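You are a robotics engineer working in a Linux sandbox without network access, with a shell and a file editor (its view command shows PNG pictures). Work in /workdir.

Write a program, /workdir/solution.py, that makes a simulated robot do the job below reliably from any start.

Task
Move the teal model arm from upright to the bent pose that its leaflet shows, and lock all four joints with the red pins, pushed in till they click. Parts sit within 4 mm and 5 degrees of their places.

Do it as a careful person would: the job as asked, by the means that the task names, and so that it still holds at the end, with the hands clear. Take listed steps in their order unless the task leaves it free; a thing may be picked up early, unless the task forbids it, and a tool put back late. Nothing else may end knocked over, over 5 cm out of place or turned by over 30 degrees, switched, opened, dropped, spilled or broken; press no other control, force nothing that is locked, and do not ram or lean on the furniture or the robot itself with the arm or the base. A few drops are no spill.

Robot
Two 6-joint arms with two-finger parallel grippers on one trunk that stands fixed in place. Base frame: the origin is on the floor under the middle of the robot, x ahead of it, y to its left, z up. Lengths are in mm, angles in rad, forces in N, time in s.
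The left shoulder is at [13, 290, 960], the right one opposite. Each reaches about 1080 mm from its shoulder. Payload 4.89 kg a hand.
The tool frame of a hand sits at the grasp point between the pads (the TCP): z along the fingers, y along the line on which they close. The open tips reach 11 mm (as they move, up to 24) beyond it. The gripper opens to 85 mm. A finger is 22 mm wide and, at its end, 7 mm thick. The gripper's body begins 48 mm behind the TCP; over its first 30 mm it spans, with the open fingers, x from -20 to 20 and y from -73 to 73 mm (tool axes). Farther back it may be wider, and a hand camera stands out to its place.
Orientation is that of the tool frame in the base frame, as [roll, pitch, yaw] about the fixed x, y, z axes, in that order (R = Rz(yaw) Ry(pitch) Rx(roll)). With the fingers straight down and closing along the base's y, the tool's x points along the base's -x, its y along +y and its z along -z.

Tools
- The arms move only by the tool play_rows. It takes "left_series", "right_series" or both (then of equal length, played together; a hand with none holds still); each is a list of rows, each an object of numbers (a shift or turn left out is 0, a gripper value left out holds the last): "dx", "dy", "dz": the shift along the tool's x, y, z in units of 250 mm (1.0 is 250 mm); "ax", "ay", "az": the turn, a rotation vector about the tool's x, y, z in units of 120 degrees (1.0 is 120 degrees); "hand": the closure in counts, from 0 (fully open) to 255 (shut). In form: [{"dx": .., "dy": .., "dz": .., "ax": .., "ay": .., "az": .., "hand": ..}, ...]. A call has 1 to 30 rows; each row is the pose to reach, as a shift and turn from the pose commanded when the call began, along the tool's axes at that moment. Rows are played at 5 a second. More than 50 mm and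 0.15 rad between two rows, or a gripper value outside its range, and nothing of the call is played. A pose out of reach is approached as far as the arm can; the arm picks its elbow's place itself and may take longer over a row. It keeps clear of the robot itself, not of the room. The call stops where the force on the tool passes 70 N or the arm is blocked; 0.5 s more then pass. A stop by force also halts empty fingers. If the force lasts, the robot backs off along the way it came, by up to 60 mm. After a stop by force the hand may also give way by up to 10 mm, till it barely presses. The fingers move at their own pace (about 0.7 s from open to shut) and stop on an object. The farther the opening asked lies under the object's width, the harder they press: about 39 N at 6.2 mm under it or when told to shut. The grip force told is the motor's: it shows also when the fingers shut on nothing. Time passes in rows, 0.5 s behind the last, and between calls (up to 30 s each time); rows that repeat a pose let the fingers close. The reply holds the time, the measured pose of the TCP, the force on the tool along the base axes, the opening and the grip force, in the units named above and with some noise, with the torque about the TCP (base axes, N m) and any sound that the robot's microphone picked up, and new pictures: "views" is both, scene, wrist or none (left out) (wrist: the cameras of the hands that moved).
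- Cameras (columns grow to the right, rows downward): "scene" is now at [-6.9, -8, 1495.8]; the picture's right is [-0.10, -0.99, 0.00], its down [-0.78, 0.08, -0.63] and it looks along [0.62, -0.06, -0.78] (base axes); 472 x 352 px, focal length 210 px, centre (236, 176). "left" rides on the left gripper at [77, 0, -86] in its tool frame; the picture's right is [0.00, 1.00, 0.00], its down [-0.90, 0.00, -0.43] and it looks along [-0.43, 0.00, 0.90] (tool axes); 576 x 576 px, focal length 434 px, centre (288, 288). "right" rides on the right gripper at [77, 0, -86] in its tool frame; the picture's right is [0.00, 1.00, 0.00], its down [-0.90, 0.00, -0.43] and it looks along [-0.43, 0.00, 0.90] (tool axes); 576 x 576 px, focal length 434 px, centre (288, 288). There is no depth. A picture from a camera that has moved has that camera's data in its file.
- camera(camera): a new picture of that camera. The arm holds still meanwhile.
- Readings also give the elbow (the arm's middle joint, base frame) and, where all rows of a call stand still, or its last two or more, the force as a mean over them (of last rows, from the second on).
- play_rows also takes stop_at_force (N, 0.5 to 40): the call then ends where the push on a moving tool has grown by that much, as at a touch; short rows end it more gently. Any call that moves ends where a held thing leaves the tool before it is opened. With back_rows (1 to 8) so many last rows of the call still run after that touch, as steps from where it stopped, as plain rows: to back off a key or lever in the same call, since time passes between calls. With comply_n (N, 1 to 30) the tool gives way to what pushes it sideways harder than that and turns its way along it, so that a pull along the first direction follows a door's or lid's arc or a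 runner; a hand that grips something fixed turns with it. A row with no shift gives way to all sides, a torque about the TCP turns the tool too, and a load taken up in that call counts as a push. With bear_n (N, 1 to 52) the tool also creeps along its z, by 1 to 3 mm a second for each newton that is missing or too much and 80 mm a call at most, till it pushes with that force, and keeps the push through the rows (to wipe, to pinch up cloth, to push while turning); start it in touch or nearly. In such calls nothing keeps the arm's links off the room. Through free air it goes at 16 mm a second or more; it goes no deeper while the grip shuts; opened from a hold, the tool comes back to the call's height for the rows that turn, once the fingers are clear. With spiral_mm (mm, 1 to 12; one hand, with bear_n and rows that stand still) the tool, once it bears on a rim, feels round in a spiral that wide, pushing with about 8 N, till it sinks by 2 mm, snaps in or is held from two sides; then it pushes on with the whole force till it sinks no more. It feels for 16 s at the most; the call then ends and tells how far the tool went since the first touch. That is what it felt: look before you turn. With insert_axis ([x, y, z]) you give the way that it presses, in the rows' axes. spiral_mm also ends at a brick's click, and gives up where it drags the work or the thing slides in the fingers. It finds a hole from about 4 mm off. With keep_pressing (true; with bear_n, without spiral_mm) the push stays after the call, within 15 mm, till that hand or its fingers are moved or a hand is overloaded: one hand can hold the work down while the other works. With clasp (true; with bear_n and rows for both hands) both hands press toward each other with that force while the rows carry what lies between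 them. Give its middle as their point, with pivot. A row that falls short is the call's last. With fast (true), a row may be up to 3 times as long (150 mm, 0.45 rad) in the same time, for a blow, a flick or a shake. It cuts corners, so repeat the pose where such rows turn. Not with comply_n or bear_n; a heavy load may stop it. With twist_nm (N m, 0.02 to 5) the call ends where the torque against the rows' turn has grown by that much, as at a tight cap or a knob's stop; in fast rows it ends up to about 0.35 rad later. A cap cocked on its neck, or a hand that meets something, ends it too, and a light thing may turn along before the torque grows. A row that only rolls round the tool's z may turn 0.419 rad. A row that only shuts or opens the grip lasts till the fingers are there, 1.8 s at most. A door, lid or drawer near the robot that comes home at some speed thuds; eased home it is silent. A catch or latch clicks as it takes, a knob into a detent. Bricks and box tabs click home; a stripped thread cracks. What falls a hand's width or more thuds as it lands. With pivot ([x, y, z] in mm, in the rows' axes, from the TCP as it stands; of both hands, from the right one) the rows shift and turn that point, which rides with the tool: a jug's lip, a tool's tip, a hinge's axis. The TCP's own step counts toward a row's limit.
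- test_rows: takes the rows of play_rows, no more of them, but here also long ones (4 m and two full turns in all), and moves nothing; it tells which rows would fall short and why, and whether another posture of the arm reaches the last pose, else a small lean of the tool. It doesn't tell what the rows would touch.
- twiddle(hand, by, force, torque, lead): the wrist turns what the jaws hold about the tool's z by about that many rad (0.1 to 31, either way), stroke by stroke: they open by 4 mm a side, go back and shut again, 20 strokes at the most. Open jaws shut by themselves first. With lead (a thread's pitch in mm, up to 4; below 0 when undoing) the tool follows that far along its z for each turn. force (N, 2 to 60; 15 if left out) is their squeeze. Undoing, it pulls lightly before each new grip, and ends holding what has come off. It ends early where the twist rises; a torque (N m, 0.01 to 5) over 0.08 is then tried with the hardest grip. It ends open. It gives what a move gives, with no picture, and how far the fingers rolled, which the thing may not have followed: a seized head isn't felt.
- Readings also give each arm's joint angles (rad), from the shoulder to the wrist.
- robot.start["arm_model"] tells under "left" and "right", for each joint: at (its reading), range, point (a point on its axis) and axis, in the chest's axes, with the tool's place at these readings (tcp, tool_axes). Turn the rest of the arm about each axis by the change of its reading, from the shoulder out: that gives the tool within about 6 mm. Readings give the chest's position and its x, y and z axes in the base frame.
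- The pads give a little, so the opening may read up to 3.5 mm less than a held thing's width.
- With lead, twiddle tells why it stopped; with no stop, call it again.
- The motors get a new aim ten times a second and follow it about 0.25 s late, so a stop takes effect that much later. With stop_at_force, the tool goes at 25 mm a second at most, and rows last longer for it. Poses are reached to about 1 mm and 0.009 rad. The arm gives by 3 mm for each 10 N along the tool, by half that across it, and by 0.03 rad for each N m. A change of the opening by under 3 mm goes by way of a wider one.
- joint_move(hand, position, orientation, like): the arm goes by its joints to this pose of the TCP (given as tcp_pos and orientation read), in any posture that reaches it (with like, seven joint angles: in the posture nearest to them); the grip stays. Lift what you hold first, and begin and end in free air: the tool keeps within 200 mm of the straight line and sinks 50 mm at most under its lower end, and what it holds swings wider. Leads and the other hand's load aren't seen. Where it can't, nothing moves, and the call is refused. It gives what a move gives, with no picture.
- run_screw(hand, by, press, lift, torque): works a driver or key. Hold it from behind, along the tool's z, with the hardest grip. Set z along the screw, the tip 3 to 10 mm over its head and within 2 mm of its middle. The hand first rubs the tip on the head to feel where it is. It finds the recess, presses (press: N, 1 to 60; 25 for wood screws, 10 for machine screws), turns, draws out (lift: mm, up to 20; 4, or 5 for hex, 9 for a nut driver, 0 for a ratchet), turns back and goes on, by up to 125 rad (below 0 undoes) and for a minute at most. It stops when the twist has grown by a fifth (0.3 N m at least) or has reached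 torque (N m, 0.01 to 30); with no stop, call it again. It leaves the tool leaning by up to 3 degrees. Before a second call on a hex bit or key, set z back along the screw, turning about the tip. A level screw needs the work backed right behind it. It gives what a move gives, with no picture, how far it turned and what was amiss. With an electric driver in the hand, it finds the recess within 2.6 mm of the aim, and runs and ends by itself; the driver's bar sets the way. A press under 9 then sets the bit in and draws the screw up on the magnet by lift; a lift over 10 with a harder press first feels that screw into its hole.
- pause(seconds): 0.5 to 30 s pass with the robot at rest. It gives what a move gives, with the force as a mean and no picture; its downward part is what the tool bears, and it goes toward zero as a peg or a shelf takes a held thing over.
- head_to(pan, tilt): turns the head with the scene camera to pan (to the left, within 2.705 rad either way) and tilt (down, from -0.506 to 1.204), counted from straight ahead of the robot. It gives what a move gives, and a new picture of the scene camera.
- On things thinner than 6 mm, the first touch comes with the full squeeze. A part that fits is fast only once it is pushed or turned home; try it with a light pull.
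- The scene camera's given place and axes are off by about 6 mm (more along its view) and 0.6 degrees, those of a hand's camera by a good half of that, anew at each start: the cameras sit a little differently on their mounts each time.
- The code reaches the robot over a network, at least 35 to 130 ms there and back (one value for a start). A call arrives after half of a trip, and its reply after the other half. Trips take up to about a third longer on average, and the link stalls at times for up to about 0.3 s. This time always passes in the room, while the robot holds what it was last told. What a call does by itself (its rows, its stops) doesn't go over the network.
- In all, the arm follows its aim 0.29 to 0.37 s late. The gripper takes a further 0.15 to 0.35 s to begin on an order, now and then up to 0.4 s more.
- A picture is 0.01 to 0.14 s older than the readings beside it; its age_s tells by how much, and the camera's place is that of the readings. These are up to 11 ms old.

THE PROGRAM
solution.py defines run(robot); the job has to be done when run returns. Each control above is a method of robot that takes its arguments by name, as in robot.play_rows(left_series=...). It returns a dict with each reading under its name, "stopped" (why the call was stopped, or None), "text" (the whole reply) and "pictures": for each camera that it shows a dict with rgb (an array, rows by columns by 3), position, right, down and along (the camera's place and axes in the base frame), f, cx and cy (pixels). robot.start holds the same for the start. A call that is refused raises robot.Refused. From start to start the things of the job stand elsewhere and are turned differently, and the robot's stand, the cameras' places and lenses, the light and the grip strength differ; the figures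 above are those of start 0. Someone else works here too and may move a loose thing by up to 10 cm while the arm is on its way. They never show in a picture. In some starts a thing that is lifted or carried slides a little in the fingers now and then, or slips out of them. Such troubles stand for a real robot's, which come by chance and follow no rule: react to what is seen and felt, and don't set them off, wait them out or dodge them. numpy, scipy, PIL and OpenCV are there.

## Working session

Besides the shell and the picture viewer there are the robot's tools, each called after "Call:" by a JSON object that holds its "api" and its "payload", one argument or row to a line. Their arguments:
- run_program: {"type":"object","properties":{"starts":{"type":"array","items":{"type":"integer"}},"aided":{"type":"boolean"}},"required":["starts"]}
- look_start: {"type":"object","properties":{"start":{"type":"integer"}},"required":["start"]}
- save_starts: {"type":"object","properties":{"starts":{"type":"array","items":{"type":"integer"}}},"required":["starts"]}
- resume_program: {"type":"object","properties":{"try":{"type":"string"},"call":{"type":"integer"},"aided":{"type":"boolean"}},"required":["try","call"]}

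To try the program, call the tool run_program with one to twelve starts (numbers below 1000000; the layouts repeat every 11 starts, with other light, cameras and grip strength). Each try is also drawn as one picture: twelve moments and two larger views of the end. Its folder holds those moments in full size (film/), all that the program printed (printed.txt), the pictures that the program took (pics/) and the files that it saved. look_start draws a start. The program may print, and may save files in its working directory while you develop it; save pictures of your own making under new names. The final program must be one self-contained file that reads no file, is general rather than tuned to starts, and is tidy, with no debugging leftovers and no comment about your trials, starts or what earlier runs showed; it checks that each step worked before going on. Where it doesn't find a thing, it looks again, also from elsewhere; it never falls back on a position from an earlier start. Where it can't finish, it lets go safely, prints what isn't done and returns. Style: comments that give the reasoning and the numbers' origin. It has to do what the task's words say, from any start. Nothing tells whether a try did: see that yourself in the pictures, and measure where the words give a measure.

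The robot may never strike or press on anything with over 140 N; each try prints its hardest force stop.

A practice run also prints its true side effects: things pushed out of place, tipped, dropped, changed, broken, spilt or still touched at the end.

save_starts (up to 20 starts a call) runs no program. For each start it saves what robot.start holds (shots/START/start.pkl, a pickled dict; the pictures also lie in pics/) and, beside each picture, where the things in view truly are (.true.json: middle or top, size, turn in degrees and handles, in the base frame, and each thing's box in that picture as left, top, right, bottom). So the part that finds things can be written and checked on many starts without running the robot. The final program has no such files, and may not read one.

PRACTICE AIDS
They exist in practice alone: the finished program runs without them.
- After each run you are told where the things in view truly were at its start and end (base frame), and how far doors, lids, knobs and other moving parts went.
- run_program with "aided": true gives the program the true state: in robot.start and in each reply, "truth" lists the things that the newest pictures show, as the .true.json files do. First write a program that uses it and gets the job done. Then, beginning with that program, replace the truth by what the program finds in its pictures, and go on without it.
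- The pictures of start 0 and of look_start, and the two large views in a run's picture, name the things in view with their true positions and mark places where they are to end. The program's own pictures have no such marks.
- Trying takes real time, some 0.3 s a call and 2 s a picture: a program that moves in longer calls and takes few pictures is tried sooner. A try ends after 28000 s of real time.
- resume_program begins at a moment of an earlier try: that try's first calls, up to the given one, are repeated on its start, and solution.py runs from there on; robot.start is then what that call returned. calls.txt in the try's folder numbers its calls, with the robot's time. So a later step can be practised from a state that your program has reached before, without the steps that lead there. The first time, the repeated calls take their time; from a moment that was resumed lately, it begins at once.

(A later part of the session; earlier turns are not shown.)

```bash
cd /workdir/dev; cat src/50_room.py src/60_job.py src/62_bend.py
```

```text
# ---------------------------------------------------------------- keeping clear

CAMERA_PLACE = np.array([77.0, 0, -86])  # in the tool's frame
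CAMERA_AXES = frame((-0.43, 0, 0.9), X)
LINK_RADIUS = 65  # of the wrist's and the forearm's joints


def camera_pose(eye, aim, side):
    """The tool's pose with its camera at `eye`, looking at `aim`, on that side of the hand."""
    rot = frame(aim - eye, side) @ CAMERA_AXES.T
    return eye - rot @ CAMERA_PLACE, rot


def finger_solids(opening):
    """Each finger's thin end, shank, knuckle and outer link, in the tool's frame."""
    pad, tip, solids = opening / 2, tip_reach(opening), []
    for side in (-1, 1):
        solids += [Solid.between((-wide, side * pad, tip - back), (wide, side * (pad + thick), tip - front))
                   for wide, thick, front, back in ((11, 7, 0, 7), (11, 13.5, 7, 38), (18, 25, 38, 45), (18, 32, 45, 58))]
        knuckle, crank = np.array([(0, side * (pad + 25), tip - 51), (0, side * (55 + pad / 6), -64 - pad / 2)])
        solids.append(Solid((knuckle + crank) / 2, (18, 8, norm(crank - knuckle) / 2), frame(crank - knuckle, X)))
    return solids


# The rest of the hand: linkage, palm, motor, camera and cable box.
HAND_BODY = [Solid.between((-20, -40, -62), (20, 40, -36)), Solid.between((-20, -68, -95), (20, 68, -62)),
             Solid.rod((0, 0, -200), (0, 0, -95), 40), Solid.between((20, -16, -120), (95, 16, -84)),
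             Solid.between((-56, -20, -125), (-20, 20, -80))]


@lru_cache(None)
def finger_points(opening):
    return np.concatenate([solid.skin(8) for solid in finger_solids(opening)])


@lru_cache(None)
def hand_points(opening):
    return np.concatenate([finger_points(opening)] + [solid.skin(16) for solid in HAND_BODY])


def arm_solids(arm):
    """A hand with its wrist and forearm, for the other arm to keep clear of."""
    pose = arm.pose
    joints = [*arm.forward(arm.read("joint angles")[arm.MOVING])[2][2:], pose[0] - pose[1][:, 2] * 180]
    return ([solid.placed(*pose) for solid in finger_solids(arm.opening) + HAND_BODY]
            + [Solid.rod(a, b, LINK_RADIUS - 10) for a, b in zip(joints, joints[1:])])


class Clutter:
    """What else stands on the table, as heights on a grid around the model: every place
    that a picture shows as something else than table, and none shows as table."""

    CELL = 2

    def __init__(self, model, pictures, pins):
        self.corner = model.state[:2] - (280, 540)
        cells = np.stack(np.mgrid[:600:self.CELL, :860:self.CELL], -1) + self.corner
        cells = np.dstack([cells, np.full(cells.shape[:2], model.table)])
        bare, other = np.zeros((2, *cells.shape[:2]), bool)
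        for picture in pictures:
            known = picture.cover([*model.solids(), *picture.fingers], 3)
            known |= picture.cover([s for pin in pins for s in pin.solids()], 2.5)
            pixels = picture.project(cells)
            table = picture.sample(picture.table_colour.astype(np.float32), pixels) > 0.5
            seen = picture.inside(pixels, 2) & (picture.sample(known.astype(np.float32), pixels) < 0.5)
            bare |= seen & table
            other |= seen & ~table
        taken = ndimage.binary_opening(other & ~bare, iterations=2)
        # Loose things are taken to be as high as the holder. What fills most of a 100 mm square
        # behind the model is a leaflet or a wall, and rises at 60 degrees from its foot.
        filled, seen = (ndimage.uniform_filter(mask * 1.0, 100 // self.CELL) for mask in (taken, taken | bare))
        wide = ndimage.maximum_filter(filled > 0.7 * np.maximum(seen, 0.4), 70 // self.CELL)
        tall = np.maximum.accumulate(taken & wide & (cells[..., 0] > model.state[0] + 100), axis=0)
        top = model.table + np.where(tall, np.cumsum(tall, 0) * self.CELL * np.tan(60 * DEG), HOLDER_TOP + 2)
        taken |= tall
        taken[0, 0] = True  # a distance needs something to measure to
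        gap, nearest = ndimage.distance_transform_edt(~taken, return_indices=True)
        self.gap, self.top, self.tall = (gap - 0.5) * self.CELL, top[tuple(nearest)], tall[tuple(nearest)] * 1.0

    def at(self, grid, points):
        index = ((points[..., :2] - self.corner) / self.CELL).reshape(-1, 2).T
        return ndimage.map_coordinates(grid, index, order=1, mode="nearest")

    def distance(self, points):
        gap, top, tall = (self.at(grid, points) for grid in (self.gap, self.top, self.tall))
        above = (points[..., 2] - top) * (1 - tall / 2)  # square to a slope it is half the height
        return np.where((gap < 0) & (above < 0), -1, np.hypot(np.maximum(gap, 0), np.maximum(above, 0)))

    def prints(self, pin):
        """True if this pin is only a drawing on the leaflet."""
        return self.at(self.gap, pin.head) < 0 and self.at(self.tall, pin.head) > 0.5


def clearance(points, obstacles):
    """The least distance from points to obstacles; beyond 40 mm only a lower bound."""
    middle = points.mean(0)
    extent = norm(points - middle).max()
    least = np.inf
    for obstacle in obstacles:
        bound = obstacle.distance(middle) - extent if isinstance(obstacle, Solid) else 0
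        least = min(least, bound if bound > 40 + LINK_RADIUS else obstacle.distance(points).min())
    return least


class Grip(namedtuple("Grip", "pose opening width")):
    """The tool's pose, the opening on the way in, and the width of what is gripped."""

    def resembles(self, other):
        (p, rot), (q, other_rot) = self.pose, other.pose
        return self.width == other.width and norm(p - q) < 12 and rot[:, 2] @ other_rot[:, 2] > np.cos(12 * DEG)


def side_pose(pin, outward, slant, camera, shift, depth):
    """The tool's pose for gripping across a pin from the side `outward`. The fingers lean by
    `slant` so that they point towards the tip; the camera is on the tip's side (1) or the
    other (-1). The pads' lowest corner passes the axis by `depth`, and the stretch of the
    axis that they cover has its middle `shift` from the head's."""
    outward = frame(pin.axis, outward)[:, 0]
    z = np.sin(slant) * pin.axis - np.cos(slant) * outward
    x = np.cos(slant) * pin.axis + np.sin(slant) * outward
    slope, way = np.tan(max(abs(slant), 1e-6)), np.copysign(1, slant)
    covered = (-depth * slope, min(depth / slope, 22 / np.cos(slant) - depth * slope))  # pads are 22 wide
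    corner = pin.at(shift - way * np.mean(covered)) - outward * depth
    return corner + way * 11 * x - tip_reach(18) * z, frame(z, x * camera)


def end_pose(pin, outward, camera, shift, depth):
    """The tool's pose for gripping a pin end to end, the pads `shift` off its axis."""
    outward, across, _ = frame(pin.axis, outward).T
    rot = frame(-outward, across * camera)
    return pin.at((TIP - HEAD_HALF) / 2) + across * shift + rot[:, 2] * (depth - tip_reach(TIP + HEAD_HALF)), rot


def grips(pin):
    """The ways to grip a loose pin, as (cost, grip). A deep, centred, upright grip
    across the head costs nothing. End to end the fingers need no room beside the pin, and on
    the shaft none near its head."""
    if abs(pin.axis[2]) > 0.7:  # it stands: come slanting down from the robot's side
        sides = [(abs(a) / 60, turn(Z * a * DEG) @ -X) for a in (0, -30, 30, -60, 60, 90)]
        slants = [(0, np.copysign(50 * DEG, -pin.axis[2]))]
    else:
        sides = [(abs(a) / 10, turn(pin.axis * a * DEG) @ Z) for a in (0, -7, 7, -13, 13, -25, 25, -42, 42)]
        slants = [(abs(a) / 20, a * DEG) for a in (0, -15, 15, -30, 30, -48, 48)]
    ways = []
    for choice in itertools.product(sides, ((0, 1), (0.1, -1)), ((0, 7.5), (0.8, 5), (1.6, 3.3))):
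        costs, (outward, camera, depth) = zip(*choice)
        poses = [(extra + abs(shift) / 6, side_pose(pin, outward, slant, camera, shift, depth), 2 * HEAD_RADIUS)
                 for extra, slant in slants for shift in (0, -4, 4, -8, 8, 11)]
        if abs(pin.axis[2]) <= 0.7:
            poses += [(1 + abs(shift) / 6, end_pose(pin, outward, camera, shift, depth), TIP + HEAD_HALF)
                      for shift in (0, -3, 3, -5, 5)]
            poses += [(2, side_pose(pin, outward, 0, camera, COLLAR_END + 13, depth), 2 * SHAFT_RADIUS)]
        ways += [(sum(costs) + cost + tight, Grip(pose, width + play, width))
                 for cost, pose, width in poses for tight, play in ((0, 12), (1, 5))]
    return ways


def slanted_grip(pin):
    """The grip for setting a pin. At 50 degrees the hand stays off the model for the level
    pins and the wrist off the table for the upright one, and the camera sees pin and bush."""
    return Grip(side_pose(pin, Z, 50 * DEG, 1, -1.5, 7.5), 32, 2 * HEAD_RADIUS)


def holding(load, pin, outward):
    """The tool's pose that puts its load where `pin` is, with the hand on the side `outward`."""
    rot = frame(pin.axis, -outward) @ frame(load.axis, Z).T
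    return pin.head - rot @ load.head, rot


def backed(pose, distance):
    return pose[0] - pose[1][:, 2] * distance, pose[1]


# ---------------------------------------------------------------- the job

class Job:
    def __init__(self, robot):
        self.robot = robot
        readings = dict(robot.start)
        self.left, self.right = Arm(robot, "left", readings), Arm(robot, "right", readings)
        self.model = Model()
        self.located = False
        self.clutter = []  # obstacles other than the model and the table
        self.views, self.loose = [], []  # the latest pictures of the table, and the pins in them
        self.misses = []  # where a pin was not confirmed, or could not be reached
        self.failed_grips = []

    # ------------------------------------------------------------ moving and looking

    def table(self):
        return Solid(self.model.point(-Z * 50), (2000, 2000, 50))

    def unseen(self):
        """The room far to the right of the model and behind it is never looked at: keep out."""
        return [Solid(self.model.point(middle), half, self.model.frames()[1][0])
                for middle, half in (((0, -1560, 0), (2000, 1000, 2000)), ((1300, 0, 0), (1000, 2000, 2000)))]

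    def obstacles(self, arm):
        other = arm_solids(self.left if arm is self.right else self.right)
        return other + ([self.table(), *self.unseen(), *self.model.solids(), *self.clutter] if self.located else [])

    def room(self, arm, pose, obstacles, opening=None):
        """How far hand, wrist and forearm are from the obstacles; -1 if out of reach."""
        joints = arm.inverse(*pose)
        if joints is None:
            return -1
        points = hand_points(round(arm.opening if opening is None else opening))
        if arm.load:
            points = np.r_[points, arm.load.solids()[2].corners()]
        elbow, forearm, *wrist = arm.forward(joints)[2][2:]
        links = np.r_[np.linspace(elbow, forearm, 8), wrist]
        return min(clearance(pose[0] + points @ pose[1].T, obstacles), clearance(links, obstacles) - LINK_RADIUS)

    def route(self, arm, goal, step):
        """Rows to a pose that keep 15 mm from everything, or as much as the ends do. It tries
        the straight line, then detours upward, to the right and towards the robot."""
        start, obstacles = arm.pose, self.obstacles(arm)
        if self.room(arm, goal, obstacles) < 0:
            return None
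        margin = min(15, *(self.room(arm, pose, obstacles) - 1 for pose in (start, goal)))
        # A carried pin should stay low, and over the table.
        costs = (4, 0.5, 2) if arm.load else (1, 3, 1)
        detours = itertools.product((0, 70, 140), (0, 60, 120), (0, 25, 60, 120, 220, 350))
        for back, aside, up in sorted(detours, key=lambda detour: np.dot(detour, costs)):
            stops = [start, goal]
            if back or aside or up:
                height = max(min(start[0][2], goal[0][2]) + up, start[0][2], goal[0][2])
                stops[1:1] = [(np.array([p[0] - back, p[1] - aside, height]), rot) for p, rot in (start, goal)]
            rows = []
            for a, b in zip(stops, stops[1:]):
                leg = arm.line(a, b, step)
                if not leg or any(self.room(arm, row, obstacles) < margin for row in leg):
                    break
                rows += leg
            else:
                return rows
        return None

    def travel(self, arm, p, rot, opening=None):
        rows = self.route(arm, (p, rot), 30 if arm.load else 45)
        if rows is None:
            raise Failed(f"no clear way for the {arm.side} hand")
        arm.play(rows + rows[-1:] * 2, opening)
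        if norm(arm.pose[0] - p) > 10 and not arm.lost:
            raise Failed(f"the {arm.side} arm was held up on its way ({arm.stopped})")

    def picture(self, arm):
        data = self.robot.camera(camera=arm.side)["pictures"][arm.side]
        fingers = [s.placed(*arm.pose) for s in finger_solids(arm.opening)]
        return Picture(data, self.model.state[Model.MOUNTS[arm.side]], arm.side, fingers)

    def look(self, arm, poses, margin=20, opening=None):
        """A picture from the first of these poses that is in reach and clear, or None."""
        obstacles = self.obstacles(arm)
        for pose in poses:
            if self.room(arm, pose, obstacles, opening) > margin and self.route(arm, pose, 45):
                self.travel(arm, *pose, opening)
                return self.picture(arm)
        return None

    def look_at_model(self, eye, aim, side, part=0):
        """Eye, aim and camera's side in a part's frame; from farther off if it is too tight."""
        eye, aim, side = self.model.point(eye, part), self.model.point(aim, part), self.model.direction(side, part)
        poses = (camera_pose(aim + (eye - aim) * far, aim, turn(Z * roll) @ side)
                 for far in (1, 1.15, 1.3) for roll in (0, -0.5, 0.5))
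        picture = self.look(self.right, poses, 35, 85)
        if picture is None:
            raise Failed("no place from which to see the model")
        return picture

    def park_left(self):
        """High up and to the left of its own shoulder, where the right hand never comes."""
        self.travel(self.left, np.array([470.0, 350, 1080]), frame(-Z, -X))

    # ------------------------------------------------------------ finding the model

    def sight_turntable(self):
        """The turntable's place, from where the head's and the right hand's sights cross."""
        pan, tilt = self.robot.start["head pan, tilt"]
        for aside, down in ((0, 0), (0.5, 0), (-0.5, 0), (0, -0.35), (0, 0.25)):
            reply = self.robot.head_to(pan=pan + aside, tilt=min(tilt + down, 1.2))
            scene = Picture(reply["pictures"]["scene"], np.zeros(6))
            first = teal_spot(scene)
            if first is None:
                continue
            # A bench lies some 200 mm under the shoulders; the hand stays above them.
            aim = scene.at_height(first, self.robot.start["chest position"][2] - 200)
            near = self.look(self.right, [camera_pose(aim + (-190, -190, 290), aim, -Z)])
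            second = teal_spot(near) if near else None
            if second is None:
                continue
            eyes, rays = (scene.view()[0], near.view()[0]), (scene.rays(first), near.rays(second))
            reach = np.linalg.lstsq(np.c_[rays[0], -rays[1]], eyes[1] - eyes[0], rcond=None)[0]
            ends = [eye + ray * t for eye, ray, t in zip(eyes, rays, reach)]
            if norm(ends[0] - ends[1]) < 50:
                # The links hide the disc's back, so the patch lies 20 mm short of its axis.
                return ends[1] + unit(rays[1] * (1, 1, 0)) * 20, near
        raise Failed("the model arm was not found")

    def locate_model(self):
        """Views with the camera rolled different ways tell its mount's error from the model's place."""
        model = self.model
        place, picture = self.sight_turntable()
        model.state[:3] = place - Z * DISC_TOP
        self.located = True
        log('sighted', model.state[:3])
        pictures = [picture, self.look_at_model((-230, 0, 290), (0, 0, 110), -Z)]
        model.rough_fit(pictures)
        log('rough', model.state[:5])
        pictures.append(self.look_at_model((-170, -70, 250), (0, 0, 90), -Y))
        pictures.append(self.look_at_model((-150, 0, 260), (0, 0, 70), Z))
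        model.rough_fit(pictures)
        model.update(pictures, (14, 9, 5, 3))
        # The base's own red mark gives its heading; turning it leaves the turntable as it is.
        model.scan(pictures, np.eye(20)[3] - np.eye(20)[4], np.arange(-60, 60, 0.5) * DEG, [0])
        model.covariance = Model().covariance
        found = model.update(pictures, (4, 3, 2, 2))
        log("located", model.state[:3], model.state[3:8] / DEG, model.state[8:11], model.state[11:14] / DEG, found, np.sqrt(np.diag(model.covariance))[[0, 1, 2, 8, 9, 10]])
        if (found < (8, 60, 40, 20, 0)).any():
            raise Failed("the model arm's pose could not be measured")

    # ------------------------------------------------------------ bending a joint

    def watch(self, joint, aside=0):
        """Bring the right camera in front of a joint, clear of the left hand's work."""
        model = self.model
        aim = (model.frames()[0][joint + 1] - model.state[:3]) @ model.frames()[1][0]
        aim += [(0, 0, 85), (0, 15, 30), (0, 30, 10), (0, 10, -10)][joint]
        return self.look_at_model(aim + (-240, -60 + aside, 130 if joint == 0 else 80), aim, -Z)

    def measure(self, joint, picture):
        """Update the model from a picture; True if it shows this joint's link well."""
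        model = self.model
        span = np.arange(*RANGES[joint], 0.75 * DEG) - model.angles[joint]
        model.scan([picture], np.eye(20)[4 + joint], span, range(joint + 1, 5))
        model.loosen(1.5 * DEG)
        found = model.update([picture], (9, 5, 3, 2))
        log("measure", joint, model.angles / DEG, found, model.state[:3])
        return found[joint + 1] >= 20

    def joint_error(self, joint):
        for aside in (0, 60, -70):
            if self.measure(joint, self.watch(joint, aside)):
                return BENT[joint] - self.model.angles[joint]
        raise Failed(f"the {JOINTS[joint]}'s angle could not be seen")

    def take_hold(self, joint):
        """Pinch the model across its thickness, on a part that this joint moves and the next
        does not: a dial beside its link, or the palm. The hand leans so that it stays above
        and clear of the model all through the swing."""
        part, tips, lean, camera, thickness = ((2, (0, 30, 86), 35, Y, 8), (2, (0, 30, 86), 35, Y, 8),
                                               (3, (0, -26, 87), -80, -Y, 8), (4, (0, -16, 57), -118, -Y, 14))[joint]
        arm, opening = self.left, thickness + 18
        out, side = (self.model.direction(turn(-X * lean * DEG) @ v, part) for v in (Z, camera))
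        pose = backed((self.model.point(tips, part), frame(-out, side)), tip_reach(thickness))
        self.travel(arm, *backed(pose, 70), opening)
        arm.move(*backed(pose, 25))
        arm.settle(*backed(pose, 25), within=1.5)
        if arm.move(*pose, stop_at_force=8) and arm.settle(*pose, within=1, stop_at_force=8):
            arm.grip(0)
        return thickness - 4 < arm.opening < thickness + 3

    def swing(self, joint, angle):
        """Carry the gripped part round its joint. Friction takes under 20 N at these levers."""
        pivot = self.model.point(0 * Z, joint + 1)
        axis = self.model.direction(-X if joint else Z, joint + 1)
        p, rot = self.left.pose
        turns = [turn(axis * a) for a in np.linspace(0, angle, int(abs(angle) / 0.06) + 2)[1:]]
        rows = [(pivot + t @ (p - pivot), t @ rot) for t in turns]
        return self.left.play(rows + rows[-1:], stop_at_force=35)

    def let_go(self):
        arm = self.left
        arm.grip(min(arm.opening + 18, 32))
        arm.move(*backed(arm.pose, 70), stop_at_force=15)

    def bend(self, joint):
        """Bring a joint to its red mark. A pin finds the hole behind its bush if the joint is
        within 1.2 degrees: that is 1 mm at the turntable's bush, and half of it at the others."""
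        for attempt in range(5):
            if abs(self.joint_error(joint)) < (0.8 if attempt < 2 else 1.2) * DEG:
                return self.park_left()
            if self.take_hold(joint):
                for _ in range(6):
                    error = BENT[joint] - self.model.angles[joint]
                    if abs(error) < 0.35 * DEG:
                        break
                    # Stop short of the mark at first, to come up to it from one side.
                    step = error - np.copysign(3 * DEG, error) if abs(error) > 8 * DEG else error
                    free = self.swing(joint, step)
                    self.model.state[4 + joint] += step * free
                    if not self.measure(joint, self.picture(self.right)) or not free:
                        break
            self.let_go()
        raise Failed(f"the {JOINTS[joint]} did not come to its mark")
```

```bash
cd /workdir/dev; cat src/64_fetch.py src/66_set.py; cat exp3.py harness.py
```

```text
    # ------------------------------------------------------------ fetching a pin

    def look_down(self, spot, heights):
        """A picture from straight above a spot, the hand on whichever side has room."""
        spot = np.r_[spot[:2], self.model.table]
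        poses = (camera_pose(spot + Z * height, spot, turn(Z * heading * DEG) @ X)
                 for height in heights for heading in (-35, 0, -70, 35, 70, -110))
        return self.look(self.right, poses, 25, 85)

    def note(self, picture):
        """Add a picture of the table to what is known of it; returns the pins that it shows."""
        if picture is None:
            return []
        pins = find_pins(picture, self.model)
        self.views.append(picture)
        # An earlier pin stays on the list unless it was seen anew, or bare table in its place.
        self.loose = pins + [old for old in self.loose if all(norm((old.head - new.head)[:2]) > 14 for new in pins)
                             and picture.sample(picture.table_colour * 1.0, picture.project(old.head[None]))[0] < 0.5]
        clutter = Clutter(self.model, self.views, self.loose)
        self.clutter, self.loose = [clutter], [pin for pin in self.loose if not clutter.prints(pin)]
        pins = [pin for pin in pins if pin in self.loose]
        log("pins", *[(p.head.round(1).tolist(), p.axis.round(2).tolist(), round(float(p.match), 2)) for p in pins])
        return pins

    def survey(self):
        """Look over the table: beside the model first, then all round it until a pin shows."""
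        self.views, self.loose = [], []
        spots = ((-70, -160), (60, -190), (-130, 0), (-40, -340), (60, -90), (-70, 130), (70, 130), (110, 0))
        for count, spot in enumerate(spots):
            self.note(self.look_down(self.model.point((*spot, 0)), (290, 350, 430)))
            if self.loose and count >= 1:
                return
        raise Failed("no loose pin was found")

    def around(self, pin):
        """What the fingers must miss near this pin, the table aside."""
        others = [s for other in self.loose if norm(other.head - pin.head) > 8 for s in other.solids()]
        return [*self.model.solids(), *self.clutter, *self.unseen(), *others]

    def plan_grip(self, pin):
        """The best way to lift a pin and its score, which is the room left, up to 4 mm, less the
        grip's cost. The grip is None if the fingers do not fit anywhere."""
        obstacles, best, score = self.around(pin), None, -10
        near = [obstacle for obstacle in obstacles if obstacle.distance(pin.head) < 100]
        obstacles.append(self.table().placed(-3 * Z, np.eye(3)))  # the fingertips may come close to it
        ways = [(cost + 2 * sum(map(grip.resembles, self.failed_grips)), grip) for cost, grip in grips(pin)]
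        for cost, grip in sorted(ways, key=lambda way: way[0]):
            if 4 - cost <= score:
                break
            needed = max(1.3, score + cost + 0.1)  # the arm is good to about 1 mm
            shut, opened = (grip.pose[0] + finger_points(w) @ grip.pose[1].T for w in (grip.width, grip.opening))
            if shut[:, 2].min() < self.model.table + 1.2 or any(o.distance(opened).min() < needed for o in near):
                continue
            gap = 4
            for back, spare in ((0, 0), (10, 0), (25, 0), (50, 6)):
                if gap >= needed:
                    gap = min(gap, self.room(self.right, backed(grip.pose, back), obstacles, grip.opening) - spare)
            if gap >= needed:
                best, score = grip, gap - cost
        return best, score

    def choose_pin(self):
        """The pin that is easiest to lift, measured from close above; None if it has gone."""
        def ease(pin):
            return self.plan_grip(pin)[1] - 3 * sum(norm(pin.head - miss) < 12 for miss in self.misses)

        self.survey()
        return self.look_closer(max(self.loose, key=ease) if len(self.loose) > 1 else self.loose[0])

    def look_closer(self, pin):
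        pins = self.note(self.look_down(pin.head, (170, 210, 260, 330)))
        nearest = min(pins, key=lambda p: norm(p.head - pin.head), default=None)
        if nearest is None or norm((nearest.head - pin.head)[:2]) > 40:
            self.misses.append(pin.head)
            return None
        return nearest

    def roll_clear(self, pin):
        """No grip has room: set the shut fingertips on the pin's head and roll it towards the
        side with more room. It goes half as far as they do."""
        arm, near = self.right, self.around(pin)
        across = unit(np.cross(Z, pin.axis))

        def width(way):
            steps = np.arange(10, 60, 2)
            free = [clearance(np.array([pin.at(s) + way * step - Z * 3 for s in (-10, 0, 10)]), near) > 1 for step in steps]
            return np.argmin(free + [False])

        way = max((across, -across), key=width)
        for lead, slant, camera in itertools.product((5, 2, -1), (0, 20, -20), (1, -1)):
            rot = frame(turn(across * slant * DEG) @ -Z, way * camera)
            start = backed((pin.head + Z * (HEAD_RADIUS + 7 * abs(np.sin(slant * DEG))) - way * lead, rot), tip_reach(0))
            stroke = way * 2 * (lead + 9)  # until the pin is 2 mm from the tips' trailing edge
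            if all(self.room(arm, (start[0] + shift, rot), near, 0) > least
                   for shift, least in ((0, 1.3), (stroke, 1.3), (-rot[:, 2] * 20, 1.3), (-rot[:, 2] * 50, 7))):
                break
        else:
            self.misses.append(pin.head)
            return
        log("roll", way, lead, slant)
        self.travel(arm, *backed(start, 50), 0)
        if arm.move(*backed(start, 3), stop_at_force=5) and arm.settle(*backed(start, 3), stop_at_force=5):
            arm.play([arm.pose] * 6, bear_n=4)
            if arm.pose[0][2] > start[0][2] - 3:  # it rests on the head, not beside it
                arm.move(arm.pose[0] + stroke, step=2, bear_n=4)
        arm.move(*backed(arm.pose, 50))

    def pick(self, pin, grip, allowed):
        """Grip a pin after a last look from 50 mm off, at which it may have moved by `allowed`
        mm, and lift it. True if it is in the fingers."""
        arm = self.right
        if not self.route(arm, backed(grip.pose, 50), 45):
            return False
        self.travel(arm, *backed(grip.pose, 50), grip.opening)
        picture = self.picture(arm)
        seen = fit_resting([picture], pin, self.model)
        if seen.match < 0.5:
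            seen = max([seen] + [p for p in find_pins(picture, self.model) if norm(p.head - pin.head) < allowed],
                       key=lambda p: p.match)
        log("pick", pin.head, seen.head, seen.axis, seen.match, "open", grip.opening, "tool z", grip.pose[1][:, 2])
        # The fingers hide much of a pin, so a poor match still shows that it is there.
        if seen.match < 0.25 or norm(seen.head - pin.head) > allowed or seen.axis @ pin.axis < 0.9:
            return False
        pose = grip.pose
        if seen.match > 0.5:
            swivel = turn(Z * np.cross(pin.axis, seen.axis)[2])
            pose, pin = (seen.head + swivel @ (pose[0] - pin.head), swivel @ pose[1]), seen
        arm.move(*backed(pose, 40))
        # Aim sideways while the tips are still above the head, then sink, ready to stop.
        if (arm.move(*backed(pose, 20), stop_at_force=6) and arm.settle(*backed(pose, 20), stop_at_force=6)
                and arm.move(*backed(pose, 1), step=4, stop_at_force=6)):
            arm.settle(*pose, stop_at_force=6)
        if norm(arm.pose[0] - pose[0]) < 3.5:
            arm.grip(0)
            arm.load, arm.load_width = pin.seen_from(*arm.pose), grip.width
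        if arm.holds():
            # Straight up if there is room; from under the model, back the way the hand came.
            p, rot = arm.pose
            free = all(self.room(arm, (p + Z * up, rot), self.model.solids()) > 1 for up in (15, 30, 50))
            if free or arm.move(p + Z * 3, stop_at_force=15):
                arm.move(p + (Z if free else -rot[:, 2]) * 50, step=12, stop_at_force=15)
            return arm.holds()
        arm.grip(grip.opening)
        arm.move(*backed(arm.pose, 50))
        return False

    def lay_out(self):
        """Lay the held pin on the free table in front of the model, pointing at it if the grip
        allows. Returns where it lies, or None if it was lost on the way."""
        arm, model, opening = self.right, self.model, self.right.load_width + 14
        obstacles = [*model.solids(), *self.clutter, *(s for pin in self.loose for s in pin.solids())]
        for way, spot in itertools.product((X, -X), ((-145, -10), (-145, 30), (-145, -50), (-145, 70), (-145, -90))):
            pin = Pin(model.point((*spot, HEAD_RADIUS)), model.direction(way))
            pose = holding(arm.load, pin, Z)
            next_grip = slanted_grip(Pin(pin.head, model.direction(X)))
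            if (clearance(np.array([pin.at(-HEAD_HALF), pin.at(TIP)]) + Z * 5, obstacles) > 28
                    and all(self.room(arm, *how) > 2.5 for how in ((pose, obstacles, opening), (next_grip.pose, obstacles, 32)))):
                break
        else:
            raise Failed("no free place to lay a pin")
        self.travel(arm, pose[0] + Z * 40, pose[1])
        if arm.holds() and arm.move(pose[0] + Z * 8, pose[1], stop_at_force=4) and arm.holds():
            arm.move(pose[0] - Z * 3, pose[1], step=1.5, stop_at_force=3)
        if not arm.holds():
            return None
        arm.load = None
        arm.grip(opening)
        arm.move(arm.pose[0] + Z * 50)
        return pin

    def fetch_pin(self):
        """End with a pin in the slanted grip. Loose pins point any way, so each is first lifted
        from above and laid out where that grip has room."""
        arm = self.right
        for _ in range(10):
            pin = self.choose_pin()
            grip = pin and self.plan_grip(pin)[0]
            if not grip:
                if pin:
                    self.roll_clear(pin)
                continue
            if not self.pick(pin, grip, 4):
                self.failed_grips.append(grip)
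                continue
            self.loose = [other for other in self.loose if norm(other.head - pin.head) > 8]
            laid = self.lay_out()
            if laid and laid.axis @ self.model.direction(X) > 0 and self.pick(laid, slanted_grip(laid), 30):
                # The pads centre the head and set it square to their line of closing.
                arm.load = Pin(arm.load.head * (1, 0, 1), arm.load.axis * (1, 0, 1))
                return
        raise Failed("no pin could be picked up")

    # ------------------------------------------------------------ setting a pin

    def outward(self, joint):
        """The side of a pin on which the hand stands: in front of the upright one, else above."""
        return Z if joint else self.model.direction(-X)

    def aimed(self, joint, short):
        """The tool's pose with the held pin in line with its bush, `short` mm from home."""
        seat = self.model.seat(joint)
        return holding(self.right.load, Pin(seat.at(-short), seat.axis), self.outward(joint))

    def short_of_home(self, joint, pin):
        seat = self.model.seat(joint)
        return (seat.head - pin.head) @ seat.axis

    def check_load(self):
        """Measure bush and pin in one picture, as the pin may have slid between the pads. Seen
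        side on, only a slide along the pin shows well; the rest is left to touch."""
        arm = self.right
        picture = self.picture(arm)
        self.model.loosen(0.3 * DEG)
        found = self.model.update([picture], (4, 2, 2))
        pin = arm.load.placed(*arm.pose)
        axes = frame(pin.axis, arm.pose[1][:, 1])
        fits = [fit_pin([picture], Pin(pin.at(slide), pin.axis), (0.3, 0.5, 3), (0.01, 0.01, 0.01), axes)
                for slide in (0, -4, 4, -8, 8)]
        best = max(fits, key=lambda fit: fit.match - 0.005 * norm(fit.head - pin.head))
        slide = (best.head - pin.head) @ pin.axis
        log("load", arm.load.head, arm.load.axis, "slide", slide, best.match, found, self.model.angles / DEG)
        if best.match > 0.15 and abs(slide) > 1.5:
            arm.load = Pin(arm.load.at(slide), arm.load.axis)

    def insert(self, joint):
        """Push the held pin into its bush. True if it is in far enough to stay there: the bush
        holds it from 8 mm deep. Otherwise the hand draws back, with the pin if it still has it."""
        arm, shaft, inward = self.right, TIP - COLLAR_END, self.model.seat(joint).axis
        arm.snapped = False
        self.travel(arm, *self.aimed(joint, shaft + 35))
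        if arm.holds():
            arm.move(*self.aimed(joint, shaft + 10), stop_at_force=6)
        if arm.holds():
            self.check_load()
            arm.settle(*self.aimed(joint, shaft + 3), within=0.7, stop_at_force=6)
        # Enter gently, as a tip that is pushed hard on the rim levers the pin out of the fingers.
        if arm.holds() and not arm.move(*self.aimed(joint, shaft - 7), step=1.5, stop_at_force=5) and arm.holds():
            arm.play([arm.pose] * 3, bear_n=12, spiral_mm=5, insert_axis=(inward @ arm.pose[1]).tolist())
        if arm.holds() and not arm.snapped:
            short = self.short_of_home(joint, arm.load.placed(*arm.pose))
            if short < shaft - 4.5:
                # The catch takes about 9 N, and the arm gives 2.5 mm for each 10 N.
                arm.move(arm.pose[0] + inward * (short + 6), step=2, stop_at_force=18)
        if arm.holds() and not arm.snapped:
            self.check_load()
            short = self.short_of_home(joint, arm.load.placed(*arm.pose))
            log("pushed", short)
            if short < shaft - 10:
                return True
        if not arm.snapped:
            arm.move(arm.pose[0] - inward * 35, step=5)
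        return arm.snapped

    def seen_in_bush(self, joint, picture):
        """How far the pin in this bush is from home; None if the picture shows none."""
        seat = self.model.seat(joint)
        axes = frame(seat.axis, self.outward(joint))
        fits = [fit_pin([picture], Pin(seat.at(-short), seat.axis), (0.7, 0.7, 4), (0.04, 0.04, 0.01), axes)
                for short in (0, 6, 12)]
        best = max(fits, key=lambda fit: fit.match)
        log("bush", joint, (best.head - seat.head) @ axes, best.match)
        return self.short_of_home(joint, best) if best.match > 0.35 else None

    def press_home(self, joint, short):
        """Push on the head's end with the leading edge of the shut fingertips."""
        arm, seat = self.right, self.model.seat(joint)
        rot = side_pose(seat, self.outward(joint), 50 * DEG, 1, 0, 7.5)[1]
        home = seat.at(-HEAD_HALF) - rot @ (11, 0, tip_reach(0))
        before = home - seat.axis * (short + 10)
        arm.move(before - seat.axis * 20, rot, opening=0)
        arm.move(before, rot)
        arm.settle(before, rot, within=1)
        arm.move(home + seat.axis * 8, rot, step=2, stop_at_force=22)
        arm.move(before - seat.axis * 5, rot)
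        arm.move(*backed(arm.pose, 30), opening=34)

    def confirm(self, joint):
        """True once the pin is seen to be home, having clicked or been pressed; False if the
        bush is empty."""
        arm = self.right
        for pressed in range(4):
            short = self.seen_in_bush(joint, self.picture(arm))
            if short is None:
                return arm.snapped
            if short < 2.2 and (arm.snapped or pressed):  # the picture is good to 1.5 mm
                return True
            self.press_home(joint, max(short, 0))
        raise Failed(f"the {JOINTS[joint]}'s pin is in its bush but will not go home")

    def lock(self, joint):
        """Fetch a pin and set it in this joint. One that misses is laid down and gripped anew."""
        arm = self.right
        for _ in range(6):
            self.fetch_pin()
            if self.insert(joint):
                arm.load = None
                arm.grip(30)
                arm.move(*backed(arm.pose, 45))
                if self.confirm(joint):
                    self.model.pinned.append(joint)
                    return
            elif arm.holds():
                self.lay_out()
            self.bend(joint)
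        raise Failed(f"the {JOINTS[joint]}'s pin did not go home")

    # ------------------------------------------------------------ the whole job

    def inspect(self):
        """A last look from well back, which also takes the hand clear. The task allows 4 mm
        and 5 degrees."""
        doubtful = range(4)
        for eye in ((-230, 40, 290), (-170, -60, 250), (-170, 130, 260)):
            picture = self.look_at_model(eye, (0, 50, 100), -Z)
            self.model.loosen(1 * DEG)
            self.model.update([picture])
            log("end", self.model.angles / DEG)
            shorts = {joint: self.seen_in_bush(joint, picture) for joint in doubtful}
            doubtful = [joint for joint, short in shorts.items()
                        if short is None or short > 4 or abs(self.model.angles[joint] - BENT[joint]) > 5 * DEG]
            if not doubtful:
                return
        raise Failed(f"the last pictures do not show the {JOINTS[doubtful[0]]} locked at its mark")

    def work(self):
        # Away from the middle first: the left hand starts between the head and the model.
        self.left.move(self.left.pose[0] + (-30, 60, 10))
        self.park_left()
        self.locate_model()
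        for joint in range(4):
            self.bend(joint)
            self.lock(joint)
        self.inspect()

    def give_up(self):
        """Lay down what is held, open both hands and draw them back."""
        def withdraw(arm):
            arm.grip(max(arm.opening, 32))
            arm.move(*backed(arm.pose, 70), stop_at_force=15)

        for step in (lambda: self.right.load and self.lay_out(), lambda: withdraw(self.right), lambda: withdraw(self.left)):
            try:
                step()
            except (Failed, self.robot.Refused) as reason:
                print("While letting go:", reason)


def run(robot):
    job = Job(robot)
    try:
        job.work()
        print("Done: the model arm is bent and its four pins are home.")
    except (Failed, robot.Refused) as reason:
        print(f"Stopped: {reason}. Joints still to lock: {', '.join(JOINTS[len(job.model.pinned):]) or 'none'}.")
        job.give_up()


# ---- practice only: let go of pins on purpose, and stop pushing half way, to exercise recovery
_insert = Job.insert; _tries = {}
def _ins(self, joint):
    arm = self.right; n = _tries[joint] = _tries.get(joint, 0) + 1
    rng = np.random.default_rng(int(abs(arm.pose[0]).sum() * 1000))
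    if n == 1:
        self.travel(arm, *self.aimed(joint, 55))
        if arm.holds(): arm.move(*self.aimed(joint, rng.uniform(23, 45)))
        log('DROP', joint); arm.grip(32); arm.move(*backed(arm.pose, 30)); return False
    if n == 2 and PARTIAL:
        mv = arm.move
        def move(p, rot=None, **k):
            if k.get('stop_at_force') == 18: p = arm.pose[0] + unit(p - arm.pose[0]) * 5; log('PARTIAL', joint)
            return mv(p, rot, **k)
        arm.move = move
        try: return _insert(self, joint)
        finally: del arm.move
    return _insert(self, joint)
Job.insert = _ins
PARTIAL = True


# ---- development harness (not part of the final program)
import pickle as _pk, time as _tm, traceback as _tb
_LOG = open('log.txt', 'w'); _ERR = open('err.txt', 'w'); _PICS = []; _T = [0]
def log(*a): print(*[np.round(x, 2).tolist() if isinstance(x, np.ndarray) else (round(float(x), 2) if isinstance(x, (float, np.floating)) else x) for x in a], file=_LOG, flush=True)
class _Proxy:
    def __init__(s, r): s.r = r; s.start = r.start; s.Refused = r.Refused; s.last = dict(r.start); s.truth = r.start.get('truth'); s.n = 0
    def __getattr__(s, name):
        def call(**k):
            import sys
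            f = sys._getframe(1); names = []
            while f and len(names) < 5:
                if f.f_code.co_name not in ('play', 'move', 'picture', 'look', '<module>', '<listcomp>', '<genexpr>'): names.append(f.f_code.co_name)
                if f.f_code.co_name == 'run': break
                f = f.f_back
            who = '<'.join(names[:3]); s.n += 1
            r = getattr(s.r, name)(**k); s.last.update(r)
            if r.get('truth'): s.truth = r['truth']
            if name == 'play_rows':
                h = 'left' if 'left_series' in k else 'right'
                cmd = s.__dict__.setdefault('cmd', {}); w = k[h + '_series'][-1]; meas = np.array(r[h + '_tcp_pos']); mrot = Rotation.from_euler('xyz', r[h + '_orientation']).as_matrix()
                cp, cr = cmd.get(h) or (np.array(s.start[h + '_tcp_pos']), Rotation.from_euler('xyz', s.start[h + '_orientation']).as_matrix())
                cmd[h] = (meas, mrot) if r['stopped'] or 'bear_n' in k else (cp + cr @ [w['dx'], w['dy'], w['dz']] * 250, cr @ turn(np.array([w['ax'], w['ay'], w['az']]) * 120 * DEG))
                print(s.n, h[0], who.split('<')[0], int(bool(r['stopped'])), *np.round(np.array([w['dx'], w['dy'], w['dz']]) @ cr.T * 250, 2), *np.round(meas - cmd[h][0], 2), file=_ERR, flush=True)
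                extra = [l for l in r['text'].split('\n') if not l.startswith(('left_', 'right_', 'chest', 'head', 't:', 'right joints', 'left joints', 'stopped'))]
                log(f'#{s.n} t={r["t"]:.0f}', h[0], who, len(k[h + '_series']), r[h + '_tcp_pos'], 'F', r[h + '_ft_force'], 'w', r[h + '_grip_width'], (r['stopped'] or '')[:60], *[e[:150] for e in extra])
            for c, p in (r.get('pictures') or {}).items():
                h = c if c != 'scene' else 'right'
                _PICS.append(dict({k: v for k, v in p.items() if k != 'rgb'}, png=cv2.imencode('.png', p['rgb'], [cv2.IMWRITE_PNG_COMPRESSION, 1])[1], cam=c, tag=who, truth=r.get('truth'), width=s.last[h + '_grip_width'],
                                  tcp=(np.array(s.last[h + '_tcp_pos']), Rotation.from_euler('xyz', s.last[h + '_orientation']).as_matrix())))
                tr = r.get('truth') or []
                tp = _PICS[-1]['tcp']; inhand = [(np.array(x['centre']) - tp[0]) @ tp[1] for x in tr if x['name'] == 'lock pin' and norm(np.array(x['centre']) - tp[0]) < 45 and who.startswith('check')]
                if inhand: log('inhand head', inhand[0] - 12 * np.array([.643, 0, .766]))
                log(f'#{s.n} pic', len(_PICS) - 1, c, who, ' '.join(x['name'][10] + str(x.get('now')) if 'model arm' in x['name'] else '(%d,%d,%d y%d t%d)' % (*x['centre'], x['yaw'], x['tilt']) for x in tr if 'model arm' in x['name'] or 'lock' in x['name']))
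            return r
        return call
_run = run
def run(robot):
    t0 = _tm.process_time()
    try: _run(_Proxy(robot))
    except Exception: log(_tb.format_exc()); print(_tb.format_exc()[-120:])
    finally: log('cpu', _tm.process_time() - t0); _pk.dump(_PICS, open('pics.pkl', 'wb'))
```

```bash
cd /workdir/dev; cat u.py t9.py rep.py trk.py env.py ed.py; ls -d ../*/016* ../016* 2>/dev/null
```

```text
import numpy as np, pickle, json
from PIL import Image
def start(i): return pickle.load(open(f'/workdir/shots/{i}/start.pkl','rb'))
def truth(i,c='scene'): return json.load(open(f'/workdir/shots/{i}/pics/000_{c}.true.json'))['things']
def ray(p,u,v):
    d=np.array(p['along'])+np.array(p['right'])*(u-p['cx'])/p['f']+np.array(p['down'])*(v-p['cy'])/p['f']
    return d/np.linalg.norm(d)
def onz(p,u,v,z):
    d=ray(p,u,v); o=np.array(p['position']); return o+d*(z-o[2])/d[2]
def proj(p,X):
    d=np.asarray(X,float)-np.array(p['position'])
    z=d@np.array(p['along'])
    return np.stack([p['cx']+p['f']*(d@np.array(p['right']))/z,p['cy']+p['f']*(d@np.array(p['down']))/z],-1)
def load(path):
    p=json.load(open(path[:-4]+'.json'))
    for k in ('position','right','down','along'): p[k]=np.array(p[k])
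    p['rgb']=np.array(Image.open(path).convert('RGB')); return p
def sheet(ims,out,cols=3,scale=1):
    ims=[Image.fromarray(i) if isinstance(i,np.ndarray) else (Image.open(i).convert('RGB') if isinstance(i,str) else i) for i in ims]
    if scale!=1: ims=[i.resize((int(i.width*scale),int(i.height*scale)),Image.LANCZOS) for i in ims]
    w=max(i.width for i in ims);h=max(i.height for i in ims)
    W=Image.new('RGB',(w*min(cols,len(ims)),h*((len(ims)+cols-1)//cols)))
    for k,i in enumerate(ims): W.paste(i,(w*(k%cols),h*(k//cols)))
    W.save(out)
import cv2,glob
def run(n):
    d=sorted(glob.glob(f'/workdir/runs/{n}*'))[0]
    P=pickle.load(open(d+'/pics.pkl','rb'))
    for p in P:
        if 'png' in p: p['rgb']=cv2.imdecode(p.pop('png'),1)
    return P
from env import *
def replay(run,idx,mount=None):
    import re
    P=u.run(run); st=u.start(0)
    class R: start=st
    J=Job(R); m=J.model; L=open(glob.glob(f'/workdir/runs/{run}*')[0]+'/log.txt').read(); v=[eval(x) for x in re.findall(r'\[.*?\]',re.search('located.*',L)[0])]
    m.state[:3]=v[0]; m.state[3]=v[1][0]*DEG; m.state[8:11]=v[2]; m.state[11:14]=np.array(v[3])*DEG; J.located=True
    st['left_tcp_pos']=[470,350,1080]; J.left.readings['left_tcp_pos']=[470,350,1080]; J.left.readings['left_joint angles']=np.insert(J.left.inverse(np.array([470.,350,1080]),frame(-Z,-X)),2,0)
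    pics=[]
    for i in idx:
        p=P[i]; tr={x['name'][10]:x.get('now') for x in p['truth'] or [] if 'model arm' in x['name']}
        pics.append(Picture(p,m.state[8:14],'right',[s.placed(*p['tcp']) for s in finger_solids(p['width'])]))
    return J,pics
def cmap(J):
    c=J.clutter[0]; im=np.where(c.gap<0,np.clip((c.top-J.model.table)*2+60,0,255),0).astype(np.uint8); im=np.dstack([im]*3)
    for p in J.loose:
        a,b=[((q[:2]-c.corner)/c.CELL)[::-1].round().astype(int) for q in (p.at(-12),p.at(36))]; cv2.line(im,tuple(map(int,a)),tuple(map(int,b)),(255,0,0),1); cv2.circle(im,tuple(map(int,((p.head[:2]-c.corner)/c.CELL)[::-1])),4,(255,0,0),1)
    return cv2.resize(np.ascontiguousarray(im[::-1,::-1][:,100:400]),None,fx=1.92,fy=1.92,interpolation=cv2.INTER_NEAREST)
if __name__=='__main__':
    J,pics=replay(sys.argv[1],list(map(int,sys.argv[3:]))); J.model.state[4:8]=BENT; J.model.pinned=list(range(int(sys.argv[2])))
    for p in pics: print([(q.head.round(),q.axis.round(2),round(q.match,2)) for q in J.note(p)])
    for p in J.loose: print(p.head,(J.plan_grip(p)))
    u.sheet([pics[-1].rgb.astype(np.uint8),cmap(J)],'/workdir/pics/a.png',2)
import sys,glob,re
for d in sorted(glob.glob('/workdir/runs/'+sys.argv[1]+'*')):
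    print('==',d[14:],open(d+'/printed.txt').read().strip()[-300:])
    for l in open(d+'/log.txt'):
        l=l.rstrip()
        if l.startswith('#'):
            if ' pic ' in l: continue
            if re.search('heard|stopped',l) and not('lay_out' in l and 'force on the tool' in l) and not ('insert' in l and 'snap' in l) and not ('swing' in l and 'stopped' not in l):
                m=re.match(r'(#\d+) t=\d+ (\w) (\w+)\S* \d+ (\[.*?\]) F \[.*?\] w (\S+) (.*)',l); 
                print(' ',m[1],m[2],m[3],m[5],re.sub(r'stopped in row \d+ \(\w+ hand\): ','',m[6])[:130].replace('the force on the tool changed','force'))
        elif l.startswith(('roll','DROP','PARTIAL','pushed','Trace','  File','cpu')) or 'Error' in l: print(' ',l[:130])
        elif l.startswith('load') and abs(float(re.search(r'slide (\S+)',l)[1]))>1.2: print(' ',l[:90])
import sys,re,glob
prev=None
for l in open(glob.glob('/workdir/runs/'+sys.argv[1]+'*')[0]+'/log.txt'):
    if ' pic ' in l:
        s=[x for x in re.findall(r'\((.*?)\)',l) if not re.match(r'62[01],-3[56],774|65[56],9,828|64[56],67,870',x)]; new=[x for x in s if x.split()[0] not in (prev or set())]
        prev=(prev or set())|{x.split()[0] for x in s}
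        if new and 'check_load' not in l: print(l.split()[0],l.split()[2],l.split()[4].split('<')[0],new)
    elif l.startswith(('DROP','roll','PART')): print(l.strip())
    elif l.startswith('pick') and 'open 32' not in l: print('  pick',re.findall(r'\[.*?\]',l)[0],l[l.index(' open')-5:].strip())
import glob,sys,os
sys.path.insert(0,'/workdir/dev')
open('/tmp/all.py','w').write(''.join(open(_f).read() for _f in sorted(glob.glob('/workdir/dev/src/*.py')))); exec(compile(open('/tmp/all.py').read(),'/tmp/all.py','exec'))
import u
np.set_printoptions(precision=2,suppress=True,linewidth=160)
def log(*a): pass
def tpins(t): return [Pin(np.array(x['centre'])-12*a,a) for x in t if x['name']=='lock pin' for a in [np.array([-np.sin(x['yaw']*DEG),np.cos(x['yaw']*DEG),0]) if x['tilt']>45 else -Z]]
def draw(pic,m,scale=1):
    im=np.ascontiguousarray(pic.rgb.astype(np.uint8)); f,uf,seen,ac=m.match(pic,m.state,2); n,fa=m.placed_edges(m.state)[:2]; uv=pic.project(np.where(uf[:,None],fa,n))
    for g,w in zip(f,uv): cv2.circle(im,(int(np.clip(w[0],-9,999)),int(np.clip(w[1],-9,999))),1,(255,255,0) if g else (255,0,255),-1)
    return im
def sub(f,*pairs):
    f='/workdir/dev/'+f; s=open(f).read()
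    for a,b in pairs:
        assert s.count(a)>=1,(f,a); s=s.replace(a,b)
    open(f,'w').write(s)
def cut(f,a,b,new):
    f='/workdir/dev/'+f; s=open(f).read(); i=s.index(a); j=s.index(b,i) if b else len(s); open(f,'w').write(s[:i]+new+s[j:])
../runs/016_start11
../runs/016_start12
../runs/016_start13
```

```bash
cd /workdir/dev; tail -32 ../runs/016_start13/log.txt | cut -c1-260; cat ../runs/016_start13/printed.txt | tail -5
```

```text
#261 t=631 l grip<let_go<bend 4 [657.8, 148.0, 892.5] F [-0.4, 0.1, -0.7] w 26.9 
#262 t=635 l let_go<bend<work 3 [658.6, 183.5, 953.1] F [-0.3, 0.9, -0.2] w 26.9 
#263 t=636 r travel<look_at_model<watch 3 [529.6, 42.8, 965.6] F [0.8, -0.5, -0.5] w 84.1 
#264 pic 56 right look_at_model<watch<joint_error (620,11,776 y-82 t91) (621,-36,774 y51 t0) (656,9,828 y-91 t90) h0.1 f75.3 u35.1 t-0.4
measure 2 [-0.28, 35.14, 75.21, -0.11] [0, 56, 33, 69, 61] [655.32, -4.82, 720.02]
#265 t=641 l travel<park_left<bend 15 [470.0, 349.4, 1080.7] F [-0.3, 0.2, 1.3] w 26.9 
#266 t=646 r travel<look_down<survey 21 [559.8, -146.4, 899.9] F [-0.5, 0.6, -0.7] w 84.1 
#267 pic 57 right look_down<survey<choose_pin (620,11,776 y-82 t91) (621,-36,774 y51 t0) (569,-34,744 y-72 t180) u35.1 t-0.4 f75.3 h0.1
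pins
#268 t=648 r travel<look_down<survey 5 [689.5, -175.4, 897.9] F [1.4, 0.3, 0.5] w 84.1 
#269 pic 58 right look_down<survey<choose_pin (620,11,776 y-82 t91) (621,-36,774 y51 t0) t-0.4 u35.1 f75.3 h0.1
pins
#270 t=652 r travel<look_down<survey 8 [497.8, 13.4, 900.3] F [-0.6, 0.2, 0.5] w 84.1 
#271 pic 59 right look_down<survey<choose_pin (620,11,776 y-82 t91) (621,-36,774 y51 t0) (656,9,828 y-91 t90) (569,-34,744 y-72 t180) u35.1 f75.3 t-0.4 h0.1
pins ([609.2, 9.9, 776.1], [0.99, 0.14, 0.0], 0.77) ([569.0, -33.5, 732.6], [0.03, 0.01, 1.0], 0.75)
#272 t=656 r travel<look_down<look_closer 7 [536.4, -34.3, 779.2] F [0.3, 0.5, -0.6] w 84.1 
#273 pic 60 right look_down<look_closer<choose_pin (620,11,776 y-82 t91) (621,-36,774 y51 t0) (569,-34,744 y-72 t180) t-0.4 u35.1 f75.3 h0.1
pins ([609.1, 9.5, 776.1], [0.99, 0.16, -0.0], 1.19) ([569.0, -33.6, 734.2], [0.0, -0.01, 1.0], 0.98)
#274 t=660 r travel<pick<fetch_pin 4 [521.0, -33.0, 787.7] F [0.3, 0.4, -0.1] w 30.1 
#275 pic 61 right pick<fetch_pin<lock (620,11,776 y-82 t91) (621,-36,774 y51 t0) (569,-34,744 y-72 t180) t-0.4 u35.1 f75.3 h0.1
pick [568.99, -33.59, 734.18] [568.29, -33.67, 734.01] [-0.01, -0.0, 1.0] 0.7 open 30.0 tool z [0.64, 0.01, -0.77]
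#276 t=661 r pick<fetch_pin<lock 2 [525.5, -34.5, 778.0] F [0.6, -0.2, -0.1] w 30.1 
#277 t=663 r pick<fetch_pin<lock 2 [539.4, -34.5, 764.0] F [-0.1, -0.1, -0.7] w 29.7 
#278 t=664 r pick<fetch_pin<lock 6 [550.8, -33.2, 749.3] F [0.0, -0.2, 0.3] w 30.2 
#279 t=666 r settle<pick<fetch_pin 2 [551.7, -33.3, 748.0] F [0.3, 0.8, -0.1] w 30.2 
#280 t=668 r grip<pick<fetch_pin 4 [551.7, -33.2, 748.0] F [0.0, -0.4, 0.2] w 18.0 
#281 t=671 r pick<fetch_pin<lock 6 [551.6, -33.9, 798.2] F [0.4, 0.3, -0.3] w 18.0 
#282 t=673 r grip<withdraw<<lambda> 4 [551.6, -33.9, 798.2] F [-0.4, -0.1, 0.3] w 32.5 
#283 t=677 r withdraw<<lambda><give_up 3 [508.0, -33.6, 851.8] F [-0.1, 0.3, -0.8] w 32.5 
#284 t=679 l grip<withdraw<<lambda> 4 [470.1, 349.3, 1080.7] F [-0.2, 0.1, -0.7] w 31.5 
#285 t=683 l withdraw<<lambda><give_up 3 [470.1, 348.9, 1150.7] F [0.1, 0.4, 0.1] w 31.5 
cpu 124.54
Stopped: no free place to lay a pin. Joints still to lock: elbow, wrist.
While letting go: no free place to lay a pin
```

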